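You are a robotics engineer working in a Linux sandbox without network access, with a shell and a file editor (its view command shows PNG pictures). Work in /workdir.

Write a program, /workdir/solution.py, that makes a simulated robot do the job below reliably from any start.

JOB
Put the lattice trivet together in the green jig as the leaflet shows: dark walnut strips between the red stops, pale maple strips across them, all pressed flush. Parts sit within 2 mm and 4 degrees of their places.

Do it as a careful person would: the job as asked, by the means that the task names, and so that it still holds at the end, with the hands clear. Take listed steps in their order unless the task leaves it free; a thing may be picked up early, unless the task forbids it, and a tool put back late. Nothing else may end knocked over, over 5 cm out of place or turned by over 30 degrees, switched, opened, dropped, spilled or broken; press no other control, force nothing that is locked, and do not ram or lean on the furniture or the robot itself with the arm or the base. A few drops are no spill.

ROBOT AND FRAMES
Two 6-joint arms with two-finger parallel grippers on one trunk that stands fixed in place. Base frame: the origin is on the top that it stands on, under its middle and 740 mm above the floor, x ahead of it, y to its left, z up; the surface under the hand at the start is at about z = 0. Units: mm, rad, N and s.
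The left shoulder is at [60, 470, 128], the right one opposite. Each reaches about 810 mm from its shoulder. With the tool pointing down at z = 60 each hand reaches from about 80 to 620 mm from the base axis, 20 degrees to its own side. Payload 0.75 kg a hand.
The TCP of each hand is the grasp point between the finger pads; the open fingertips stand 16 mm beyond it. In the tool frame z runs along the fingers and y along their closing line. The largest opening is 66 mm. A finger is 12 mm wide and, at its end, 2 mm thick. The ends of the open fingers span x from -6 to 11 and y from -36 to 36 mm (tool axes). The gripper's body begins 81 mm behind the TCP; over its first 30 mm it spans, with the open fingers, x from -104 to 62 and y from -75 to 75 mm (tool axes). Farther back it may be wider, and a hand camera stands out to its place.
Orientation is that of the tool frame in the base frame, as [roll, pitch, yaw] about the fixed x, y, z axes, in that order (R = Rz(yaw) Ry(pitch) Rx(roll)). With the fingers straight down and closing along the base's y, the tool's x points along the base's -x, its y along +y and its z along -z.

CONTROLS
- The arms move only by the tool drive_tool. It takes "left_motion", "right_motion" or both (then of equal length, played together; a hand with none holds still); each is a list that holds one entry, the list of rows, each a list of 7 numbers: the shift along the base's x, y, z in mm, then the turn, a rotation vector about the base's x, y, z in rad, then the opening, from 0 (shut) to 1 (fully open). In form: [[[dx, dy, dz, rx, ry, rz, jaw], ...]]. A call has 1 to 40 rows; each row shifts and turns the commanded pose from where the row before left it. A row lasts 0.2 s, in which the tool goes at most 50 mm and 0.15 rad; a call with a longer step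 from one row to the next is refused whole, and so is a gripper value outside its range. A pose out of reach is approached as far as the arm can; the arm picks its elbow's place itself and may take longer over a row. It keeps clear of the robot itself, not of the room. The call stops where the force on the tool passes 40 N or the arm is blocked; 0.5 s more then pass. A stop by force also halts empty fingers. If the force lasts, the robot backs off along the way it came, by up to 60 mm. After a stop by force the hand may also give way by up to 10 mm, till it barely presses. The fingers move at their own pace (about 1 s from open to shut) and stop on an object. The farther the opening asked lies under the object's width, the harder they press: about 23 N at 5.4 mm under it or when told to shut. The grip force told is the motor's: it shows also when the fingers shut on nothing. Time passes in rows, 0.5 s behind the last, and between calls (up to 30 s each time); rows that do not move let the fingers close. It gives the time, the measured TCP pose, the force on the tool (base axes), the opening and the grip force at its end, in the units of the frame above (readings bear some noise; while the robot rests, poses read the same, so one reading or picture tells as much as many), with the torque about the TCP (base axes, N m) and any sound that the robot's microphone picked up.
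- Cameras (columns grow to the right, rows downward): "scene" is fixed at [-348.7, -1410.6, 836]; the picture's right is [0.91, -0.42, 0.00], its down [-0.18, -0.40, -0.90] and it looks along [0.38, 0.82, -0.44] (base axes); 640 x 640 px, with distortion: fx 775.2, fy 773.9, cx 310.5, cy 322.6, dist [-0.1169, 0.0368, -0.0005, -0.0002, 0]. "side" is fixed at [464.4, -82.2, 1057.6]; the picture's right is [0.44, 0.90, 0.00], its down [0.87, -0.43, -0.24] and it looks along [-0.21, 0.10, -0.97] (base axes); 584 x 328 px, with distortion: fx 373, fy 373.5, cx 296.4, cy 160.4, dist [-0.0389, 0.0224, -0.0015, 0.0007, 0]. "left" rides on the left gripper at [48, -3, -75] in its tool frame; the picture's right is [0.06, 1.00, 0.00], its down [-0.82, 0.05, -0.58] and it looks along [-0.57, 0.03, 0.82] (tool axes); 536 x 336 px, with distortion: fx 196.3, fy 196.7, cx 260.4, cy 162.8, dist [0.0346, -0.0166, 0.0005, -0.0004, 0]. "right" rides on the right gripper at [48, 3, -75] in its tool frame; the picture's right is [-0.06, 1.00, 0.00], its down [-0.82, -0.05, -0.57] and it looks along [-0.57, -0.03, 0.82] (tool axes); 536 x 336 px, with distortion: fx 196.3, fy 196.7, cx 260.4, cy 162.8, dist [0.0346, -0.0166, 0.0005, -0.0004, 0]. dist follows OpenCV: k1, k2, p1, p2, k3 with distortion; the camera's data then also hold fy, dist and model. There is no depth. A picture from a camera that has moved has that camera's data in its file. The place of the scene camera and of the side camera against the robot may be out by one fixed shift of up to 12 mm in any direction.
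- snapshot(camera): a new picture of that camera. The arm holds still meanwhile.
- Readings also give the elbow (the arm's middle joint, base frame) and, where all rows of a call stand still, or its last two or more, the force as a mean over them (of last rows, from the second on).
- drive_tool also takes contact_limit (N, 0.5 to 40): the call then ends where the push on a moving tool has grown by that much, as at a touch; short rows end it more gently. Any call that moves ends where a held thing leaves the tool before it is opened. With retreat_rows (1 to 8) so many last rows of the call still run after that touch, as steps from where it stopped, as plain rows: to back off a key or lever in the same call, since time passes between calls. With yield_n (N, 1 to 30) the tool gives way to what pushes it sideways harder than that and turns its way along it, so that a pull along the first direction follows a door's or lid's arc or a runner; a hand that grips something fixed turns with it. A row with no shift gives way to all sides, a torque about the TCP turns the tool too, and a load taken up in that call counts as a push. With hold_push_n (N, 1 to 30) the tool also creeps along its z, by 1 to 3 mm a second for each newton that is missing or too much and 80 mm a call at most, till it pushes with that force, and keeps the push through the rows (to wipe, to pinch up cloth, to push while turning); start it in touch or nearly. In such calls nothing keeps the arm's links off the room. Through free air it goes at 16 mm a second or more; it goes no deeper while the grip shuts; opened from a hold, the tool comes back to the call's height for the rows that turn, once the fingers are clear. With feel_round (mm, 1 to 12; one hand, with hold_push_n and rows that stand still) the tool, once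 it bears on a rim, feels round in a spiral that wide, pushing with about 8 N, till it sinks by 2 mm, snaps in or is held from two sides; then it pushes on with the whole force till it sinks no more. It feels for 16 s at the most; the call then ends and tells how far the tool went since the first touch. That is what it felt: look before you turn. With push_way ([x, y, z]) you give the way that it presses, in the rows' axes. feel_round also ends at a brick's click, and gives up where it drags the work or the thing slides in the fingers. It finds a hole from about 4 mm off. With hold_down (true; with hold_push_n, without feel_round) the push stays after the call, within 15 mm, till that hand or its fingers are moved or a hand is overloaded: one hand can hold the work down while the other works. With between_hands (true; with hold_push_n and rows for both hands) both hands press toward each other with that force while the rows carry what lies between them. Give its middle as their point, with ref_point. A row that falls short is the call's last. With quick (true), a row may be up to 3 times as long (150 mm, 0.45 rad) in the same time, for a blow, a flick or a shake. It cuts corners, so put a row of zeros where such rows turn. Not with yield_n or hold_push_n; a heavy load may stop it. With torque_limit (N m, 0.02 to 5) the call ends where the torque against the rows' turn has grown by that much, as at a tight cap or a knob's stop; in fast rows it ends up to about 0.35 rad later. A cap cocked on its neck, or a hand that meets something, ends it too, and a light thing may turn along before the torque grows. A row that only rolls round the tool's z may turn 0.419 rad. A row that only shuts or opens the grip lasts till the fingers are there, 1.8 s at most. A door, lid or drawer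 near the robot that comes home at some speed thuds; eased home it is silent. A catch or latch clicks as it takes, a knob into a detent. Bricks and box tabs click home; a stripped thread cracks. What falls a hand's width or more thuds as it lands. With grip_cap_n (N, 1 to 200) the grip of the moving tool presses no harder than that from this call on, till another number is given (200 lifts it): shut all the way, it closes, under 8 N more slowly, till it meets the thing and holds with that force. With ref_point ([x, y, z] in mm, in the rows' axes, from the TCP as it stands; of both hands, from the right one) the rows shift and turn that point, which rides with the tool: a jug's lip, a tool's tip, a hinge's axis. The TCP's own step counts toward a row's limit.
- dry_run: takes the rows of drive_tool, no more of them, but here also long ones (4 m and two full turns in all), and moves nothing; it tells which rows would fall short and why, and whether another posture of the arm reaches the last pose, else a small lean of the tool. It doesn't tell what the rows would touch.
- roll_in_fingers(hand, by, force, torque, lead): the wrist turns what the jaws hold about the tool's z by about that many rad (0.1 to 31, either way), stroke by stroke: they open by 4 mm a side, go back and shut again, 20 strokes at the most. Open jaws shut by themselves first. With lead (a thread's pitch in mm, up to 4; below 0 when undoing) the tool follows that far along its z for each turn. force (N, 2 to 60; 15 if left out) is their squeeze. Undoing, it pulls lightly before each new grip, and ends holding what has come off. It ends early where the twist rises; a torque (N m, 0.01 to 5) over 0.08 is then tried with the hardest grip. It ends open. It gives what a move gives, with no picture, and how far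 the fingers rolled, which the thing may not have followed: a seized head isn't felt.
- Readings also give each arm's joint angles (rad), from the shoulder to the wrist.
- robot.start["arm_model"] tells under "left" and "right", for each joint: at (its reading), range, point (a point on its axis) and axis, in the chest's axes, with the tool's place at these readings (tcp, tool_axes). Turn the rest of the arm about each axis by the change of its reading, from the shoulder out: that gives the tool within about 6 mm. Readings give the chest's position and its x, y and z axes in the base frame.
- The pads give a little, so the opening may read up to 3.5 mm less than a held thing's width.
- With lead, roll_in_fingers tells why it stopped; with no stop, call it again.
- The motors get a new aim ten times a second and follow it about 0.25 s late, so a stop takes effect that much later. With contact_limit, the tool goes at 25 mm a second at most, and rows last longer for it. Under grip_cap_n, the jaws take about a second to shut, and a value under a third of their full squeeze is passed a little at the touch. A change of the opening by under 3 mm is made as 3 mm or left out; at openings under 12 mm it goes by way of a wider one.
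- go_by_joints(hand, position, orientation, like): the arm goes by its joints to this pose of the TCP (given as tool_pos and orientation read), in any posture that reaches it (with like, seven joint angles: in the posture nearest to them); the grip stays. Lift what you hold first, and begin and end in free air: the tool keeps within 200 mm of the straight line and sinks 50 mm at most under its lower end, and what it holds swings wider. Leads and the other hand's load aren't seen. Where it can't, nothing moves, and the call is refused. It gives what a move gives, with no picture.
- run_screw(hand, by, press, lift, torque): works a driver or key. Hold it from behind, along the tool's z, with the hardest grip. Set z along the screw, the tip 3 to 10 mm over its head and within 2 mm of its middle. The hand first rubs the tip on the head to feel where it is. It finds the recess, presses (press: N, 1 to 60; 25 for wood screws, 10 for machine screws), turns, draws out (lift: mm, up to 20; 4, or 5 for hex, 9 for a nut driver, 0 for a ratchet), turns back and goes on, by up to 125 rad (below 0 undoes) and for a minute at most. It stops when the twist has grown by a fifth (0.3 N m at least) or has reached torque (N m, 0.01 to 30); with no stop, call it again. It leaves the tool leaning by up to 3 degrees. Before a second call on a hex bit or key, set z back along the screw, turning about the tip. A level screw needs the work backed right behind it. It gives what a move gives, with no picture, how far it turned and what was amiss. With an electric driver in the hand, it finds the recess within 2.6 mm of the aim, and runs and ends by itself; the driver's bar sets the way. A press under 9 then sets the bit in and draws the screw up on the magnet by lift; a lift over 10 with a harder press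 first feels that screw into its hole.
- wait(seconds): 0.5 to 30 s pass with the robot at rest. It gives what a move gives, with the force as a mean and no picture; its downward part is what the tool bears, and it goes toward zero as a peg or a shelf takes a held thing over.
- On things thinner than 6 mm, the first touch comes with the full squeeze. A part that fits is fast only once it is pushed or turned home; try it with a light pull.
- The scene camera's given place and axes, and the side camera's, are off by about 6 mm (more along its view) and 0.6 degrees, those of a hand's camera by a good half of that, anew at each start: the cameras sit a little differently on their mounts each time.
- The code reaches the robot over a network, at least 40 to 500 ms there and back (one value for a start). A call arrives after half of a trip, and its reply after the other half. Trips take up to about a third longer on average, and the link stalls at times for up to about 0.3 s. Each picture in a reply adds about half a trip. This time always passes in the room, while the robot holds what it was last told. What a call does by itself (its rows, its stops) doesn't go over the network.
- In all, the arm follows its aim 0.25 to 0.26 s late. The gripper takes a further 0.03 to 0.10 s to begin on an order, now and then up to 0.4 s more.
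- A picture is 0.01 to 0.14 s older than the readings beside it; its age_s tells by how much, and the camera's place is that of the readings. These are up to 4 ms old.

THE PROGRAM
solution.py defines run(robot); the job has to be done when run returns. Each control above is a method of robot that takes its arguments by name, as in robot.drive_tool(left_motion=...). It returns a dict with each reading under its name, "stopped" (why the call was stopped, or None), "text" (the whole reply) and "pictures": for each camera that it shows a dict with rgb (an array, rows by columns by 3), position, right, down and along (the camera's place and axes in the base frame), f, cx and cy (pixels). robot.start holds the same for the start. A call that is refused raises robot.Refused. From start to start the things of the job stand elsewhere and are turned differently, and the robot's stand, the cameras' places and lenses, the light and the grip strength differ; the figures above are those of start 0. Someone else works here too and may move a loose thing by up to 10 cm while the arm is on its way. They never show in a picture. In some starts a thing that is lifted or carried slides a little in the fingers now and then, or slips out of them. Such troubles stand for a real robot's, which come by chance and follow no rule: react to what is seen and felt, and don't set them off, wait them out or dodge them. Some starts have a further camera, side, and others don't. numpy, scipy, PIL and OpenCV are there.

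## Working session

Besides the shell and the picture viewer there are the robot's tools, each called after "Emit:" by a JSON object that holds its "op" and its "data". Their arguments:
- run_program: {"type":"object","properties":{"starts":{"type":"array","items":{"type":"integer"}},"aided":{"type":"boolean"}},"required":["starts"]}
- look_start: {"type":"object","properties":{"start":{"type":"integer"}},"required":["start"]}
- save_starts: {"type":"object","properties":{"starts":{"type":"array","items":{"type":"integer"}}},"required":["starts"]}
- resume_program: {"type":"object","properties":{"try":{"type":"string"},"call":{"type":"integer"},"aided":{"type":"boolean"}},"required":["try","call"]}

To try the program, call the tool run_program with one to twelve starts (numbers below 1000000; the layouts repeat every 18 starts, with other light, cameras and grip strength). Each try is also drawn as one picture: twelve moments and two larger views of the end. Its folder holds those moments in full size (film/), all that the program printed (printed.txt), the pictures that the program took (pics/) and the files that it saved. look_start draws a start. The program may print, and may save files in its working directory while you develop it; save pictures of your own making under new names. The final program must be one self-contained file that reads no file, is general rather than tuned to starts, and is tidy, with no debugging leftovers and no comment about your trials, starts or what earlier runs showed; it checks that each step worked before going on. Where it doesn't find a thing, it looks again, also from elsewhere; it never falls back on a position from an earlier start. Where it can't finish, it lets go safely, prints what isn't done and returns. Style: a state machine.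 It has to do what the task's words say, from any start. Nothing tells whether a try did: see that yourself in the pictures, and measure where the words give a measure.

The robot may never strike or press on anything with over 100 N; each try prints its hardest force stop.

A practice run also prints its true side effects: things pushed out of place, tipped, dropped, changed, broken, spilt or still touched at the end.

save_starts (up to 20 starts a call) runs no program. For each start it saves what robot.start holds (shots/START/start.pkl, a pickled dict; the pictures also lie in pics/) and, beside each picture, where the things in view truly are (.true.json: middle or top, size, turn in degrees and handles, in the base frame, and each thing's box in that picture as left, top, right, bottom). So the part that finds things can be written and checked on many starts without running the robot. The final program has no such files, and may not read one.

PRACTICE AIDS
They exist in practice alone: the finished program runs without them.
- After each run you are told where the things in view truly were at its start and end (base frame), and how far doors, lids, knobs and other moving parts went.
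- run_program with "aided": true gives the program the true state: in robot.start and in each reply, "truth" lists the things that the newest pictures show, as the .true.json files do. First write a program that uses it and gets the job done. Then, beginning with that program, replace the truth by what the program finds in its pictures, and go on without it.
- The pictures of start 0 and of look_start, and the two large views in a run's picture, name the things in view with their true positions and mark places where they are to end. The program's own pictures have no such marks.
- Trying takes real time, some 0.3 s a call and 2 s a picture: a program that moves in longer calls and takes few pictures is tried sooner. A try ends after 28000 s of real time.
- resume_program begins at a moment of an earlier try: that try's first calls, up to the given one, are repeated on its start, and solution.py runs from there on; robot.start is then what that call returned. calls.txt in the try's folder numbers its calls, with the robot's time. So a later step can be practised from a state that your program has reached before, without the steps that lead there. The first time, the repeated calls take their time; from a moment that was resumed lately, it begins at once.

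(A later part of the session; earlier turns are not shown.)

```bash
cd /workdir; wc -l dev/p?.py dev/dbg.py; cat dev/build.sh; cat dev/p1.py
```

```text
   96 dev/p1.py
  614 dev/p2.py
  229 dev/p3.py
  175 dev/p4.py
  655 dev/p5.py
   84 dev/dbg.py
 1853 total
#!/bin/bash
cd /workdir/dev
if [ "$1" = final ]; then cat p1.py p2.py p3.py p4.py p5.py | grep -v '#DBG' > ../solution.py
else cat p1.py p2.py p3.py p4.py p5.py dbg.py > ../solution.py; fi
python -m py_compile ../solution.py && wc -l ../solution.py
"""Assembles the lattice trivet in its jig.

The arms are soft and their readings are off, so every fine move is closed over
the hand cameras: edge models of the jig, the strips and the fingertips are
fitted to the pictures.  A state machine (class Job) takes each strip through
finding, gripping, carrying, seating, pressing and checking.

Units are mm, rad and N.  Poses are 4 x 4 matrices; a small change of a pose is
a shift and a rotation vector about the pose's own origin, in world axes.
"""
import itertools
from contextlib import suppress
from dataclasses import dataclass, replace
from enum import Enum, auto

import cv2
import numpy as np
from scipy.spatial import ConvexHull
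from scipy.spatial.transform import Rotation

DEG, QUARTER = np.pi / 180, np.pi / 2

# The kit.  A strip's frame lies in its middle: x along it, z up as it is built in.
PITCH = 42.0
LONG, SHORT = 208.0, 124.0
WIDTH, HEIGHT = 14.0, 18.0
NOTCH, CHAMFER = 14.4, 1.5
# The jig's frame lies in the middle of its plate's top, y along the walnut strips.
PLATE_HALF, PLATE_TOP = 124.0, 12.0
BLOCK_HALF, BLOCK_TOP = 13.7, 3.7

# The gripper: opening and the middle of the fingers' ends in the tool frame.
FULL_OPENING = 66.0
TIP = np.array([3.0, 0.0, 16.5])


# ---------------------------------------------------------------- poses

def rotation(vector):
    return cv2.Rodrigues(np.asarray(vector, float))[0]


def frame(position=(0, 0, 0), axes=np.eye(3)):
    pose = np.eye(4)
    pose[:3, :3], pose[:3, 3] = axes, position
    return pose


def level(x, y, z, yaw):
    return frame((x, y, z), rotation((0, 0, yaw)))


def rolled(pose, angle):
    return pose @ frame(axes=rotation((angle, 0, 0)))


def raised(pose, height):
    return frame((0, 0, height)) @ pose


def inverse(pose):
    return frame(-pose[:3, :3].T @ pose[:3, 3], pose[:3, :3].T)


def moved(pose, change):
    return frame(pose[:3, 3] + change[:3], rotation(change[3:]) @ pose[:3, :3])


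def gap(goal, pose):
    """The change that takes pose to goal."""
    turn = Rotation.from_matrix(goal[:3, :3] @ pose[:3, :3].T).as_rotvec()
    return np.r_[goal[:3, 3] - pose[:3, 3], turn]


def apply(pose, points):
    return np.asarray(points, float) @ pose[:3, :3].T + pose[:3, 3]


def heading(pose):
    return np.arctan2(pose[1, 0], pose[0, 0])


def wrap(angle, period=2 * np.pi):
    return (angle + period / 2) % period - period / 2


def spread(pose, shift, turn, pivot=None):
    """Covariance of a pose from deviations in mm and degrees along its own axes."""
    axes = np.kron(np.eye(2), pose[:3, :3])
    if pivot is not None:
        axes[:3, 3:] = np.cross(pose[:3, :3].T, pose[:3, 3] - pivot).T
    sigma = np.r_[np.broadcast_to(shift, 3), np.broadcast_to(turn, 3) * DEG]
    return axes @ np.diag(sigma ** 2) @ axes.T


HALF_TURN = level(0, 0, 0, np.pi)
```

```bash
cd /workdir; cat dev/p5.py | head -420
```

```text
# ---------------------------------------------------------------- planning

CARRY_HEIGHT, LANE = 69.0, PLATE_HALF + 12
GRIP_OPENING, GRIP_DEPTH = 28.0, 3.0
# A fallen strip is set on its edge at this roll and pushed over: opening, way sideways and way up, stage by stage.
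TIPPING = 53 * DEG
TIPPING_STROKE = ((0, 6, -4), (21, 15, -4), (27, 25, 2))
# How far behind a strip's middle the fingers may take it.  The first place keeps both ends in the
# camera's view and lies between two crossing strips; the others do for a move on the bench.
GRIP_PLACES = {LONG: (63, 21, 95, -21), SHORT: (21, 52, -21)}
LEAN_COSTS = {0.0: 0, 10 * DEG: 1, 20 * DEG: 2.5, -12 * DEG: 2}
GRIPPER_CORNERS = np.array(box_corners((-104, 70), (-75, 75), (-81,)))
# Places round the jig, as x, y and heading in degrees: where a strip may be put down,
# and, for either side, where the camera looks for strips, first and then further.
PARKING = [*itertools.product(range(-240, -40, 40), range(-300, 301, 60), [90]),
           *itertools.product((-120, -60, 0), (*range(-365, -160, 40), *range(165, 370, 40)), [0])]
FIRST_VIEWS = [(-50, 240, 0), (-50, 300, -90), (-50, 420, 0)]
FURTHER_VIEWS = [(-110, 240, 0), (-110, 180, -45), (-50, 300, -45), (70, 480, -45), (-50, 60, -90),
                 (-50, 180, -90), (10, 360, 45), (-170, 0, -90), (0, 20, 0)]


@dataclass
class Move:
    """One arm takes a strip's bed from start to goal, by a way of poses at carrying height.

    hold is the tool's pose on that bed, roll the quarter turns by which the strip lies rolled on it.
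    """
    cost: float
    arm: Arm
    strip: Strip
    start: np.ndarray
    hold: np.ndarray
    roll: int
    goal: np.ndarray = None
    slot: Slot = None
    way: list = None


def view_pose(point, yaw, height, lean, back=48.0):
    """A pose of the tool whose camera has a point on the bench in view between the fingers."""
    return fingers_at(level(*point[:2], height, yaw) @ frame((-back, 0, 0)), lean)


def views_of(strip, height, lean):
    """Poses of the tool that show a strip: from its two ends and from its two sides."""
    point, yaw = strip.pose[:3, 3], heading(strip.pose)
    return [view_pose(point, yaw + quarter * QUARTER, height + 30 * (quarter % 2), lean, -20 if quarter % 2 else 48)
            for quarter in range(4)]


def meets_leaflet(jig, tool):
    """Whether the gripper's body comes near the leaflet, which leans back behind the jig."""
    x, y, z = apply(inverse(jig) @ tool, GRIPPER_CORNERS).T
    return bool(((x > PLATE_HALF + 12 + 0.35 * z) & (abs(y) < 250)).any())


def effort(arm, tool, jig):
    """How awkward a pose of the tool is for an arm; infinite where it won't do."""
    stretch, twist = arm.stretch(raised(tool, max(0, 85 - tool[2, 3]))), abs(arm.twist(tool)) / DEG
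    out = np.linalg.norm(tool[:2, 3] - arm.shoulder[:2])
    if stretch > REACH or twist > 160 or out < 130 or meets_leaflet(jig, tool):
        return np.inf
    return max(0, stretch - 530) / 12 + max(0, twist - 90) / 25 + max(0, 220 - out) / 20


def grips(bench, strip, spare):
    """The ways to take hold of a strip, as moves without a goal; with spare, also at the other places."""
    found = []
    places = GRIP_PLACES[strip.length][:None if spare else 1]
    for start, place, lean in itertools.product((strip.bed(), strip.bed() @ HALF_TURN), places, LEAN_COSTS):
        roll = strip.at(strip.facing(start[:3, 0])).roll
        hold = fingers_at(frame((-place, 0, -1 if roll else -GRIP_DEPTH)), lean)
        cost = LEAN_COSTS[lean] + 3 * (place != places[0]) + 3 * bench.clashes(start @ hold, GRIP_OPENING, strip)
        for arm in bench.arms:
            found.append(Move(cost + effort(arm, start @ hold, bench.jig), arm, strip, start, hold, roll))
    return [move for move in found if move.cost < np.inf]


def taken_to(bench, moves, place, slot=None):
    """The moves with a place as their goal, either way round.  A fallen strip is tipped toward upright."""
    found = []
    for move, goal in itertools.product(moves, (place, place @ HALF_TURN)):
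        goal = rolled(raised(goal, 2.3 * bool(move.roll)), -np.sign(move.roll) * TIPPING)
        cost = move.cost + 1.5 * effort(move.arm, goal @ move.hold, bench.jig)
        if cost < np.inf:
            found.append(replace(move, cost=cost, goal=goal, slot=slot))
    return found


def moves_into(bench, strip, slots):
    """The moves that take a strip straight into one of the slots."""
    moves = [] if strip.roll else grips(bench, strip, False)
    return [move for slot in slots if slot.kind == strip.kind
            for move in taken_to(bench, moves, slot.strip(bench.jig).pose, slot)]


def is_free_place(bench, parked, strip):
    """Whether a strip may be parked there: clear of the jig, the robot and the other strips."""
    line = parked.line()
    return (abs(apply(inverse(bench.jig), line)[:, :2]).max(1).min() > PLATE_HALF + 30 and line[:, 0].min() > 30
            and parked.distance(np.zeros(3)) > 100 and all(parked.distance(arm.shoulder) > 140 for arm in bench.arms)
            and all(other is strip or other.distance(line).min() > 35 for other in bench.loose)
            and all(parked.distance(place) > 30 for place in bench.barred))


def moves_aside(bench, strip, moves, slots):
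    """The moves with a free place on the bench as their goal, rated also by the way on from there."""
    found = []
    for x, y, yaw in PARKING:
        parked = strip.at(bench.jig @ level(x, y, HEIGHT / 2 - PLATE_TOP, yaw * DEG))
        if is_free_place(bench, parked, strip):
            onward = min((move.cost for move in moves_into(bench, parked, slots)), default=50)
            extra = 7 + onward + np.linalg.norm(gap(parked.pose, strip.pose)[:2]) / 150
            found += [replace(move, cost=move.cost + extra) for move in taken_to(bench, moves, parked.pose)]
    return found


def tipping_stages(goal, hold):
    """The tool's poses after it has set a strip on its edge: the stroke, then back and upright."""
    stroke = [frame(np.r_[way * goal[:2, 2] / np.sin(TIPPING), up]) @ goal @ hold for _, way, up in TIPPING_STROKE]
    return [*stroke, drawn_back(stroke[-1], 35), level(*goal[:2, 3], 70, heading(goal)) @ hold]


def has_room(bench, move):
    """Whether the leaning hand stays clear of other things while it tips a strip over."""
    tools = [move.goal @ move.hold, raised(tipping_stages(move.goal, move.hold)[2], -2)] if move.roll else []
    return not any(bench.clashes(tool, GRIP_OPENING, move.strip) or meets_leaflet(bench.jig, tool) for tool in tools)


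def aloft(bed):
    return level(*bed[:2, 3], CARRY_HEIGHT, heading(bed))


def routed(bench, move):
    """The move with each of its ways: straight, and by the lane on either side of the jig.

    A strip that slides in the fingers hangs down at its far end.  That does no harm while it passes along
    the walnut strips, so it should turn and go across them in a lane, and there keep back from the leaflet.
    """
    jig, half = bench.jig, move.strip.length / 2
    ends = [inverse(jig) @ aloft(end) for end in (move.start, move.goal)]
    turns = abs(wrap(heading(move.start) - heading(move.goal))) > 20 * DEG
    for side in (0, -1, 1):
        halves = []
        for end in ends:
            out = side * max(0, LANE + half * max(turns, abs(end[1, 0])) - side * end[1, 3])
            back = max(0, end[0, 3] + half - PLATE_HALF + 8) * (turns or end is ends[0] and abs(end[0, 0]) > 0.5)
            halves.append([jig @ frame(shift) @ end for shift in dict.fromkeys([(0, 0, 0), (0, out, 0), (-back, out, 0)])])
        way = halves[0] + halves[1][::-1]
        yield replace(move, way=way, cost=move.cost + way_cost(bench, move, way) + (bool(move.slot) and not side))


def way_cost(bench, move, way):
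    """Rates a way by its length, by the arm's effort and by how far the strip sweeps across the lattice."""
    tools = [bed @ move.hold for bed in way]
    passed = [tool for one, other in zip(tools, tools[1:]) for tool in move.arm.line(one, other, 30, inverse(move.hold))]
    beds = [way[0]] + [tool @ inverse(move.hold) for tool in passed]
    lines = np.array([move.strip.at(bed).line() for bed in beds])
    x, y, _ = np.moveaxis(apply(inverse(bench.jig), lines), -1, 0)
    if ((x > np.maximum(PLATE_HALF + 30, x[0].max() + 5)) & (abs(y) < 230)).any():
        return np.inf
    over = np.zeros(x.shape, bool)
    for slot in bench.filled:
        over |= slot.strip(bench.jig).distance(lines) < WIDTH
    sweep = (abs(np.diff(x, axis=0)) * (over[1:] | over[:-1])).max(1).sum()
    length = np.linalg.norm(np.diff(lines.mean(1), axis=0), axis=1).sum()
    return length / 200 + sweep / 12 + max(effort(move.arm, tool, bench.jig) for tool in passed) / 3


# ---------------------------------------------------------------- the job

MOST_SETBACKS = 10


class State(Enum):
    CALIBRATE = auto()
    SURVEY = auto()
    PLAN = auto()
    GRIP = auto()
    CARRY = auto()
    SET_ASIDE = auto()
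    SEAT = auto()
    PRESS = auto()
    CHECK = auto()
    RECOVER = auto()
    GIVE_UP = auto()
    FINISH = auto()
    END = auto()


class Job:
    """The state machine.  Each state is a method that returns the next state."""

    def __init__(self, robot):
        self.robot = robot
        self.arms = [Arm(robot, "left"), Arm(robot, "right")]
        self.bench = Bench(self.arms)
        self.active = None      # the arm that is not at its rest
        self.move = None        # the move in hand
        self.held = None        # the strip in the fingers, in the tool frame
        self.lost = []          # strips to be looked for, where they were last
        self.slot = None        # the slot to be pressed, and the points at which
        self.presses = []
        self.unchecked = []     # filled slots that have to be looked at
        self.pressed = []       # slots pressed since their strip was last laid in
        self.failed_grips = []
        self.setbacks = []      # for each one, how many slots were filled then

    def run(self):
        state = State.CALIBRATE
        while state is not State.END:
            DEBUG.state(self, state)  #DBG
            try:
                state = getattr(self, state.name.lower())()
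            except (Stopped, self.robot.Refused, np.linalg.LinAlgError) as trouble:
                state = self.setback(f"{state.name}: {trouble}", State.RECOVER)

    def setback(self, text, state):
        """Reports a trouble and goes on with a state, unless the job no longer gets on."""
        print(text)
        self.setbacks.append(len(self.bench.filled))
        return state if self.setbacks.count(self.setbacks[-1]) <= MOST_SETBACKS else State.GIVE_UP

    def doubt_lattice(self):
        """Marks the top layer for a check.  Maple strips that lie right hold the walnut ones right."""
        filled = self.bench.filled
        self.unchecked = [slot for slot in filled if slot.wood == MAPLE] or list(filled)

    # -------- moving an empty hand

    def rest_pose(self, arm):
        return fingers_at(level(*(arm.shoulder[:2] + (220, -20 * arm.side)), 170, 0))

    def use(self, arm):
        """Makes room for an arm: the other one goes to its rest."""
        other = self.active
        if other not in (None, arm) and not self.travel(other, self.rest_pose(other)):
            other.go(raised(other.pose, 80))
            other.jump(self.rest_pose(other))
        self.active = arm

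    def travel(self, arm, goal):
        """Takes an empty hand to a pose above everything on the bench; tells whether there was a way."""
        self.use(arm)
        start = arm.pose
        stages = [arm.within_reach(raised(pose, 85 - pose[2, 3])) for pose in (start, goal) if pose[2, 3] < 80]
        if start[2, 3] < 60:
            stages.insert(0, raised(start, 65 - start[2, 3]))
        route = arm.route([*stages, goal], 42)
        if not arm.can_follow(route):
            return False
        arm.follow(arm.path(route))
        return True

    def visit(self, tools, opening, exact=False):
        """Takes a hand to one pose after another, the handiest first; yields the arm and the pose.

        Unless exact, a pose may be shifted into an arm's reach.
        """
        options = []
        for (index, tool), arm in itertools.product(enumerate(tools), self.arms):
            pose = tool if exact else arm.within_reach(tool)
            cost = effort(arm, pose, self.bench.jig) + np.linalg.norm(gap(pose, tool)) / 15
            if cost < 12:
                options.append((cost, index, arm, pose))
        while options:
            options.sort(key=lambda option: option[0] + 4 * (option[2] is not self.active)
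                         + 2 * np.linalg.norm(gap(option[3], option[2].pose)[3:]))
            _, index, arm, pose = options.pop(0)
            arm.opening = opening
            if self.travel(arm, pose):
                options = [option for option in options if option[1] != index]
                yield arm, pose

    def looks(self, tools):
        """Yields the picture and the camera's pose from one pose of the tool after another."""
        for arm, _ in self.visit(tools, FULL_OPENING):
            yield self.bench.look(arm)

    # -------- handling a strip

    def is_holding(self):
        """Whether the fingers stand as they do on the strip, be it held askew."""
        return (HEIGHT if self.move.roll % 2 else WIDTH) - 3.6 < self.move.arm.width < np.hypot(WIDTH, HEIGHT) + 1.5

    def choose(self, moves):
        """Takes up the cheapest move that the robot can make; tells whether there was one."""
        def cost(move):
            return move.cost + (move.arm is not self.active)

        roomy = itertools.islice((move for move in sorted(moves, key=cost) if has_room(self.bench, move)), 40)
        moves = [each for move in roomy for each in routed(self.bench, move) if each.cost < np.inf]
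        for move in sorted(moves, key=cost):
            self.use(move.arm)
            tools = [bed @ move.hold for bed in (move.way[0], move.start, *move.way, move.goal)]
            tools += tipping_stages(move.goal, move.hold) if move.roll else []
            if move.arm.can_follow(move.arm.route(tools, 60, inverse(move.hold))):
                self.move = move
                DEBUG.note("move", move.arm.hand, move.cost, str(move.slot), move.start[:3, 3], heading(move.start) / DEG, move.goal[:3, 3], heading(move.goal) / DEG, move.hold[:3, 3], "roll", move.roll, "way", [apply(inverse(self.bench.jig), w[:3, 3])[:2].round().tolist() for w in move.way])  #DBG
                return True
        return False

    def put_aside(self, reason):
        """Plans to put the held strip down on the bench, to be gripped anew."""
        arm = self.move.arm
        strip = self.held.at(arm.pose @ self.held.pose)
        holding = Move(0, arm, strip, strip.bed(), inverse(self.held.pose), self.move.roll)
        self.doubt_lattice()
        if not self.choose(moves_aside(self.bench, strip, [holding], self.bench.open_slots())):
            self.move = replace(self.move, slot=None, way=[aloft(self.move.goal)])
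        return self.setback(reason, State.CARRY)

    def watch(self, *doubts):
        """Looks at the held strip and the jig; returns the strip where it is now, or None.

        Each doubt is a shift and a turn by which it may have moved in the fingers.
        """
        arm, bench = self.move.arm, self.bench
        picture, camera = bench.look(arm, self.held)
        pose = arm.pose @ self.held.pose
        for shift, turn in doubts:
            expected = self.held.at(pose, spread(pose, shift, turn, apply(arm.pose, TIP)))
            strip = track(picture, camera, expected, bench.fixed() + bench.loose)
            DEBUG.show(picture, camera, [strip], "held", pose)  #DBG
            DEBUG.note("inhand", gap(inverse(arm.pose) @ strip.pose, self.held.pose) * [1, 1, 1, 57, 57, 57])  #DBG
            if strip.support > 0.65:
                self.held = strip.at(inverse(arm.pose) @ strip.pose)
                return strip
        return None

    def is_ready_to_seat(self):
        """Looks how the strip lies in the fingers; tells whether it can go into its slot like that."""
        move, bench = self.move, self.bench
        if move.arm.width > WIDTH + 1.5 or not self.watch(((3, 0.6, 1.5), (0.7, 2.5, 0.6)), ((8, 1, 5), (2, 7, 1.5))):
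            return False
        tool = raised(move.goal, 3) @ inverse(self.held.pose)
        return (np.linalg.norm(gap(self.held.pose, inverse(move.hold))[3:]) < 12 * DEG and move.arm.stretch(tool) < REACH
                and not bench.clashes(tool, GRIP_OPENING, None) and not meets_leaflet(bench.jig, tool))

    def bring(self, pose, speed=8.0, free=True):
        """Takes the held strip to a pose."""
        self.move.arm.go(pose @ inverse(self.held.pose), speed=speed, free=free)

    def felt_miss(self, goal):
        """Where the held strip's ends lie from those of a goal pose, by the arm's readings."""
        return self.held.at(self.move.arm.pose @ self.held.pose).miss(goal)

    def line_up(self, pose):
        """Approaches a pose of the held strip again and again, till it is met closely."""
        for _ in range(6):
            self.move.arm.approach(pose @ inverse(self.held.pose))
            DEBUG.note("hover", self.felt_miss(pose).ravel())  #DBG
            if (abs(self.felt_miss(pose)) < (0.9, 0.7, 2)).all():
                break

    def land(self, aim, walnut):
        """Lowers the held strip and pushes it down; harder once a maple strip's notches have taken."""
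        arm = self.move.arm
        for height in (0,) if walnut else (14, 5):
            self.bring(raised(aim, height), speed=6, free=False)
            DEBUG.note("level", height, self.felt_miss(aim).ravel(), "F", arm.force)  #DBG
            if self.felt_miss(aim)[0, 2] > height + 4:
                break
        arm.push(4, 8, 8)
        DEBUG.note("pushed", self.felt_miss(aim).ravel(), "F", arm.force)  #DBG
        if not walnut and self.felt_miss(aim)[0, 2] < 6:
            for force in (12, 18):
                arm.push(force / 2, force, force)
                DEBUG.note("pushed", self.felt_miss(aim).ravel(), "F", arm.force)  #DBG

    def let_go(self):
        arm = self.move.arm
        arm.push(0, 0)
        arm.set_opening(GRIP_OPENING)
        self.held = None
        arm.go(raised(arm.pose, 30), speed=12)

    def press_at(self, point, force):
        """Presses down on a point of the lattice; returns the height at which the fingertips came to rest."""
        bench = self.bench
        poses = [fingers_at(level(*point, heading(bench.jig) + quarter * QUARTER), lean)
                 for quarter in range(4) for lean in LEAN_COSTS]
        for arm, above in self.visit([raised(pose, 35) for pose in poses if not meets_leaflet(bench.jig, pose)], 0, True):
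            bench.look(arm)
            for _ in range(3):
                arm.approach(raised(above, -27))
                DEBUG.note("over", gap(arm.pose, raised(above, -27))[:3])  #DBG
                if np.linalg.norm(gap(arm.pose, above)[:2]) < 2:
                    break
            arm.go(raised(above, -36), speed=5, free=False)
            for share in (0.6, 1):
                arm.push(share * force / 2, share * force, share * force)
                DEBUG.note("pressed", gap(arm.pose, raised(above, -35))[:3], "F", arm.force)  #DBG
            height = apply(arm.pose, TIP)[2]
            arm.push(0, 0)
            arm.go(raised(arm.pose, 25), speed=10)
            return height
        return 0

    def reopen(self, slot, strip):
        """Counts a slot as empty again, and its strip as loose or, if it is not given, as lost."""
        self.unchecked = [other for other in self.unchecked if other != slot]
        self.bench.filled.remove(slot)
        if strip:
            self.bench.loose.append(strip.at(strip.pose))
        else:
            self.lost.append(slot.strip(self.bench.jig))
        return self.setback(f"The {slot} is not in its place.", State.PLAN)

    # -------- states

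    def calibrate(self):
        """Finds each camera's mount and the jig, and from views of the jig the joints' offsets."""
        bench = self.bench
        for arm in self.arms if not self.setbacks else ():
            bench.sight_jig(arm, Picture(self.robot.start["pictures"][arm.hand]))
            arm.jump(self.rest_pose(arm))
        for arm, y in itertools.product(self.arms, (0, 120, -120)):
```

```bash
cd /workdir; sed -n 420,660p dev/p5.py
```

```text
        for arm, y in itertools.product(self.arms, (0, 120, -120)):
            if bench.jig is None and self.travel(arm, arm.within_reach(view_pose((300, y), 0, 220, -15 * DEG))):
                bench.sight_jig(arm, arm.picture())
        if bench.jig is None:
            return self.setback("The jig is not to be seen.", State.CALIBRATE)
        for arm in self.arms:
            middle, seen = bench.jig[:3, 3] + (-20, 20 * arm.side, 0), 0
            for yaw, height, lean in ((45, 150, -10), (90, 90, 0), (0, 70, 0), (50, 70, 10)):
                pose = view_pose(middle, -arm.side * yaw * DEG, height + 10 * len(self.setbacks), lean * DEG)
                seen += self.travel(arm, arm.within_reach(pose)) and bench.sight_jig(arm, arm.picture())
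                DEBUG.note("calib", arm.hand, seen, arm.offsets / DEG, bench.jig[:3, 3], heading(bench.jig) / DEG)  #DBG
            if seen < 2:
                return self.setback(f"The {arm.hand} camera does not see the jig.", State.CALIBRATE)
        return State.SURVEY

    def survey(self):
        """Looks round till every strip is accounted for, beginning where one was lost."""
        bench, shift = self.bench, (0, 25, -25)[len(self.setbacks) % 3]     # after a setback, from other places
        rounds = [views_of(strip, 130 + shift, -10 * DEG) for strip in self.lost]
        for views in (FIRST_VIEWS, FURTHER_VIEWS):
            rounds.append([view_pose(apply(bench.jig, (x, y * side + shift, 0)), side * yaw * DEG, 230, -15 * DEG)
                           for x, y, yaw in views for side in (-1, 1)])
        for picture, camera in itertools.chain.from_iterable(map(self.looks, rounds)):
            bench.spot(picture, camera, fallen=bool(self.setbacks))
            if not any(map(bench.lacks, KIT)):
                break
        self.lost = []
        return State.PLAN

    def plan(self):
        """Chooses what comes next: a search, a strip that has strayed onto the jig, a check, or the next strip."""
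        if self.lost:
            return State.CHECK if self.unchecked else State.SURVEY
        bench, slots = self.bench, self.bench.open_slots()
        strips = [strip for strip in bench.loose if bench.is_on_jig(strip) or strip.pose[2, 3] > HEIGHT / 2 + 5]
        strips = [strip for strip in strips if strip.pose[2, 3] > max(other.pose[2, 3] for other in strips) - 7]
        for strip, slot in itertools.product(strips, slots):
            miss = abs(strip.miss(slot.strip(bench.jig).pose))
            if strip.kind == slot.kind and not strip.roll and (miss < (2.5, 2, 9)).all() and self.pressed.count(slot) < 2:
                bench.loose.remove(strip)
                place = GRIP_PLACES[slot.length][0]
                self.slot, self.presses = slot, list(apply(strip.pose, [(x, 0, HEIGHT / 2) for x in (-place, place)]))
                return State.PRESS
        if not strips and self.unchecked:
            return State.CHECK
        if not strips and not slots:
            return State.FINISH
        strips = strips or [strip for strip in bench.loose if strip.kind == slots[0].kind]
        moves = [move for strip in strips for move in moves_into(bench, strip, slots)]
        if min((move.cost for move in moves), default=np.inf) > 7 or self.failed_grips:
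            moves += [move for strip in strips for move in moves_aside(bench, strip, grips(bench, strip, True), slots)]
        for move, tool in itertools.product(moves, self.failed_grips):
            move.cost += 6 * (np.linalg.norm(gap(move.start @ move.hold, tool) * (1, 1, 1, 30, 30, 30)) < 15)
        if self.choose(moves):
            return State.GRIP
        bench.loose = []
        return self.setback("No strip for the next slot is in sight and in reach.", State.SURVEY)

    def grip(self):
        """Looks at the strip from above and from close by, and takes it if it still lies as it did."""
        move, bench = self.move, self.bench
        arm, strip = move.arm, move.strip.at(move.strip.facing(move.start[:3, 0]))
        self.failed_grips.append(move.start @ move.hold)
        arm.opening = FULL_OPENING
        if not self.travel(arm, arm.within_reach(drawn_back(move.start @ move.hold, 80, 20))):
            return self.setback("There is no way to the strip.", State.PLAN)
        bench.loose.remove(move.strip)
        self.lost, fallen = [strip], strip.is_fallen()
        for look, doubt in enumerate((5, 2.5, 2, 2)):
            picture, camera = bench.look(arm)
            cov = spread(strip.bed(), (doubt, doubt, 4 if fallen else 2.5), (5, 3, 2) if fallen else (0.5, 0.8, 2))
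            expected = strip.pose if fallen else level(*strip.pose[:2, 3], HEIGHT / 2, heading(strip.pose))
            fitted = refit(picture, camera, strip.at(expected, cov), bench.fixed() + bench.loose)
            DEBUG.show(picture, camera, [fitted], "grip")  #DBG
            # A fallen strip that keeps fitting badly lies askew, and is taken as it comes.
            askew = fallen and len(self.failed_grips) > 2 and fitted.support > 0.6
            if not (askew or fitted.is_borne_out() and (look or any(fitted.ends))):
                return self.setback("The strip no longer lies as it did.", State.SURVEY)
            strip = fitted if fallen else strip.at(fitted.bed())
            tool = strip.bed() @ move.hold
            off = gap(tool, arm.pose)
            DEBUG.note("grip", fitted.pose[:3, 3], off * [1, 1, 1, 57, 57, 57])  #DBG
            if (abs(off[:3] @ tool[:3, :3]) < (4, 3.5, 35)).all():
                break
            arm.opening = GRIP_OPENING
            arm.go(drawn_back(tool, 24), speed=20)
        for _ in range(2):
            arm.go(tool, speed=8)
            if abs(gap(tool, arm.pose)[2]) < 2:
                break
        arm.set_opening(0)
        DEBUG.note("width", arm.width, gap(tool, arm.pose) * [1, 1, 1, 57, 57, 57])  #DBG
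        if not self.is_holding():
            self.let_go()
            return self.setback("The fingers did not close on the strip as they should.", State.SURVEY)
        self.held = strip.at(inverse(raised(move.hold, arm.pose[2, 3] - tool[2, 3])))
        self.lost, self.failed_grips = [], []
        if bench.is_on_jig(strip):
            self.doubt_lattice()
        return State.CARRY

    def carry(self):
        """Lifts the strip and takes it, low, to above its goal; looks at it before the last leg to a slot."""
        move, held = self.move, self.held.pose
        arm = move.arm
        arm.go(aloft(arm.pose @ held) @ inverse(held), speed=15, about=held)
        if move.way[1:-1]:
            arm.go(*(bed @ inverse(held) for bed in move.way[1:-1]), speed=28, about=held)
        if self.is_holding():
            if move.slot and not self.is_ready_to_seat():
                return self.put_aside("The strip has shifted in the fingers.")
            arm.go(move.way[-1] @ inverse(self.held.pose), speed=28, about=self.held.pose)
        if not self.is_holding():
            return self.setback("The strip has left the fingers.", State.RECOVER)
        return State.SEAT if move.slot else State.SET_ASIDE

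    def set_aside(self):
        """Puts the strip down on the bench.  A fallen one is set on its edge and pushed over."""
        arm, goal, strip = self.move.arm, self.move.goal, self.held
        arm.go(raised(goal, 14) @ inverse(strip.pose), speed=20, about=strip.pose)
        self.bring(raised(goal, -1), speed=5, free=False)
        arm.push(2, 4)
        if not self.move.roll:
            self.let_go()
            self.bench.loose.append(strip.at(goal))
            return State.PLAN
        *stroke, back, upright = tipping_stages(arm.pose @ strip.pose, inverse(strip.pose))
        self.held, self.lost = None, [strip.at(goal)]
        for tool, (opening, _, _) in zip(stroke, TIPPING_STROKE):
            arm.opening = opening
            arm.follow(arm.path([tool] * 3), free=False)
            DEBUG.note("tip", gap(arm.pose, tool)[:3], "F", arm.force)  #DBG
        arm.go(back, upright, speed=15)
        return self.setback("A fallen strip has been tipped over.", State.SURVEY)

    def seat(self):
        """Lines the strip up over its slot by sight, lowers it, and looks whether it has gone in."""
        move, bench = self.move, self.bench
        arm, goal, slot = move.arm, move.goal, move.slot
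        walnut = slot.wood == WALNUT
        hover, aim = (10 if walnut else 24), goal
        if walnut:
            # The fingers can push it down the chamfer of the near stop, and of the blocks beside an outer row.
            aim = frame(-0.5 * goal[:3, 0] - 0.6 * int(slot.row / 2) * bench.jig[:3, 0]) @ goal
        for _ in range(6):
            # A little aside from the slot, no edge of the jig lies close behind the strip's end.
            self.bring(raised(goal, hover + 5) @ frame((6, 0, 0)), speed=15)
            if not self.is_ready_to_seat():
                return self.put_aside("The strip has shifted in the fingers.")
            self.line_up(raised(aim, hover))
            self.land(aim, walnut)
            seen = self.watch(((0.2, 0.1, 0.3), (0.1, 1.5, 0.1)))
            if seen is not None: DEBUG.note("down", slot.wood, seen.miss(goal).ravel(), "F", arm.force)  #DBG
            if seen is not None and (seen.miss(goal)[:, 2] < (2.2, 5)).all() and abs(seen.miss(goal)[:, :2]).max() < 1.6:
                self.let_go()
                self.slot, self.presses = slot, [apply(goal, (GRIP_PLACES[slot.length][0], 0, HEIGHT / 2))]
                self.pressed = []
                return State.PRESS
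            arm.go(raised(arm.pose, hover - self.felt_miss(goal)[:, 2].min()), speed=10)
        return self.put_aside(f"The {slot} does not go in.")

    def press(self):
        """Presses the strip flush with the shut fingertips."""
        bench, slot = self.bench, self.slot
        bench.filled.append(slot)
        self.pressed.append(slot)
        self.unchecked = [slot, *self.unchecked]
        if slot.length == SHORT and not any(other.length == SHORT for other in bench.open_slots()):
            self.doubt_lattice()
        heights = [self.press_at(point, 8 if slot.wood == WALNUT else 20) for point in self.presses]
        if max(heights) > PLATE_TOP + HEIGHT + 4.5:
            return self.reopen(slot, None)
        return State.CHECK

    def check(self):
        """Looks at a filled slot till one view shows its strip in place; else the strip counts as loose."""
        bench, slot = self.bench, self.unchecked[0]
        astray = None
        for picture, camera in self.looks(views_of(slot.strip(bench.jig), 75, 0)):
            for each in set(self.unchecked):
                strip = bench.measure(picture, camera, each)
                DEBUG.note("check", str(each), strip and strip.miss(each.strip(bench.jig).pose).ravel())  #DBG
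                if strip and (abs(strip.miss(each.strip(bench.jig).pose)) < (1.5, 1.4, 2.4)).all():
                    self.unchecked = [other for other in self.unchecked if other != each]
                elif strip and each == slot:
                    astray = strip
            if slot not in self.unchecked:
                return State.PLAN
        return self.reopen(slot, astray)

    def recover(self):
        """After a stop or a loss: lifts the hand, then puts its strip aside or goes to look for it."""
        arm = self.active
        if not self.bench.sightings or arm is None:
            return State.CALIBRATE
        DEBUG.note("RECOVER", arm.hand, arm.width, arm.pose[:3, 3], arm.force)  #DBG
        if self.held and not self.is_holding():
            self.held, self.lost = None, [self.held.at(arm.pose @ self.held.pose)]
        if not self.held:
            arm.set_opening(GRIP_OPENING)
        lifted = raised(arm.pose, max(10, 85 - arm.pose[2, 3]))
        upright = level(*lifted[:3, 3], heading(lifted @ HALF_TURN)) @ frame(axes=fingers_at(np.eye(4))[:3, :3])
        arm.go(lifted if arm.can_follow(arm.route([lifted])) else upright, speed=12, free=False)
        arm.jump(arm.pose)
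        if self.held:
            self.bench.barred.append(self.move.goal[:3, 3])
            return self.put_aside("The strip is put aside.")
        self.doubt_lattice()
        return State.PLAN

    def give_up(self):
        """Puts down what is held and tells what is left undone."""
        with suppress(Stopped, self.robot.Refused):
            if self.held and self.is_holding():
                self.put_aside("Giving up.")
                self.carry()
                self.set_aside()
        for slot in itertools.chain(*STEPS):
            if slot not in self.bench.filled or slot in self.unchecked:
                print(f"Not done: the {slot}.")
        return self.withdraw()

    def finish(self):
        print("All ten strips lie flush in their places.")
        return self.withdraw()

    def withdraw(self):
        with suppress(Stopped, self.robot.Refused):
            if self.active:
                self.active.set_opening(GRIP_OPENING)
                self.use(self.arms[self.active is self.arms[0]])
        return State.END


def run(robot):
    Job(robot).run()
```

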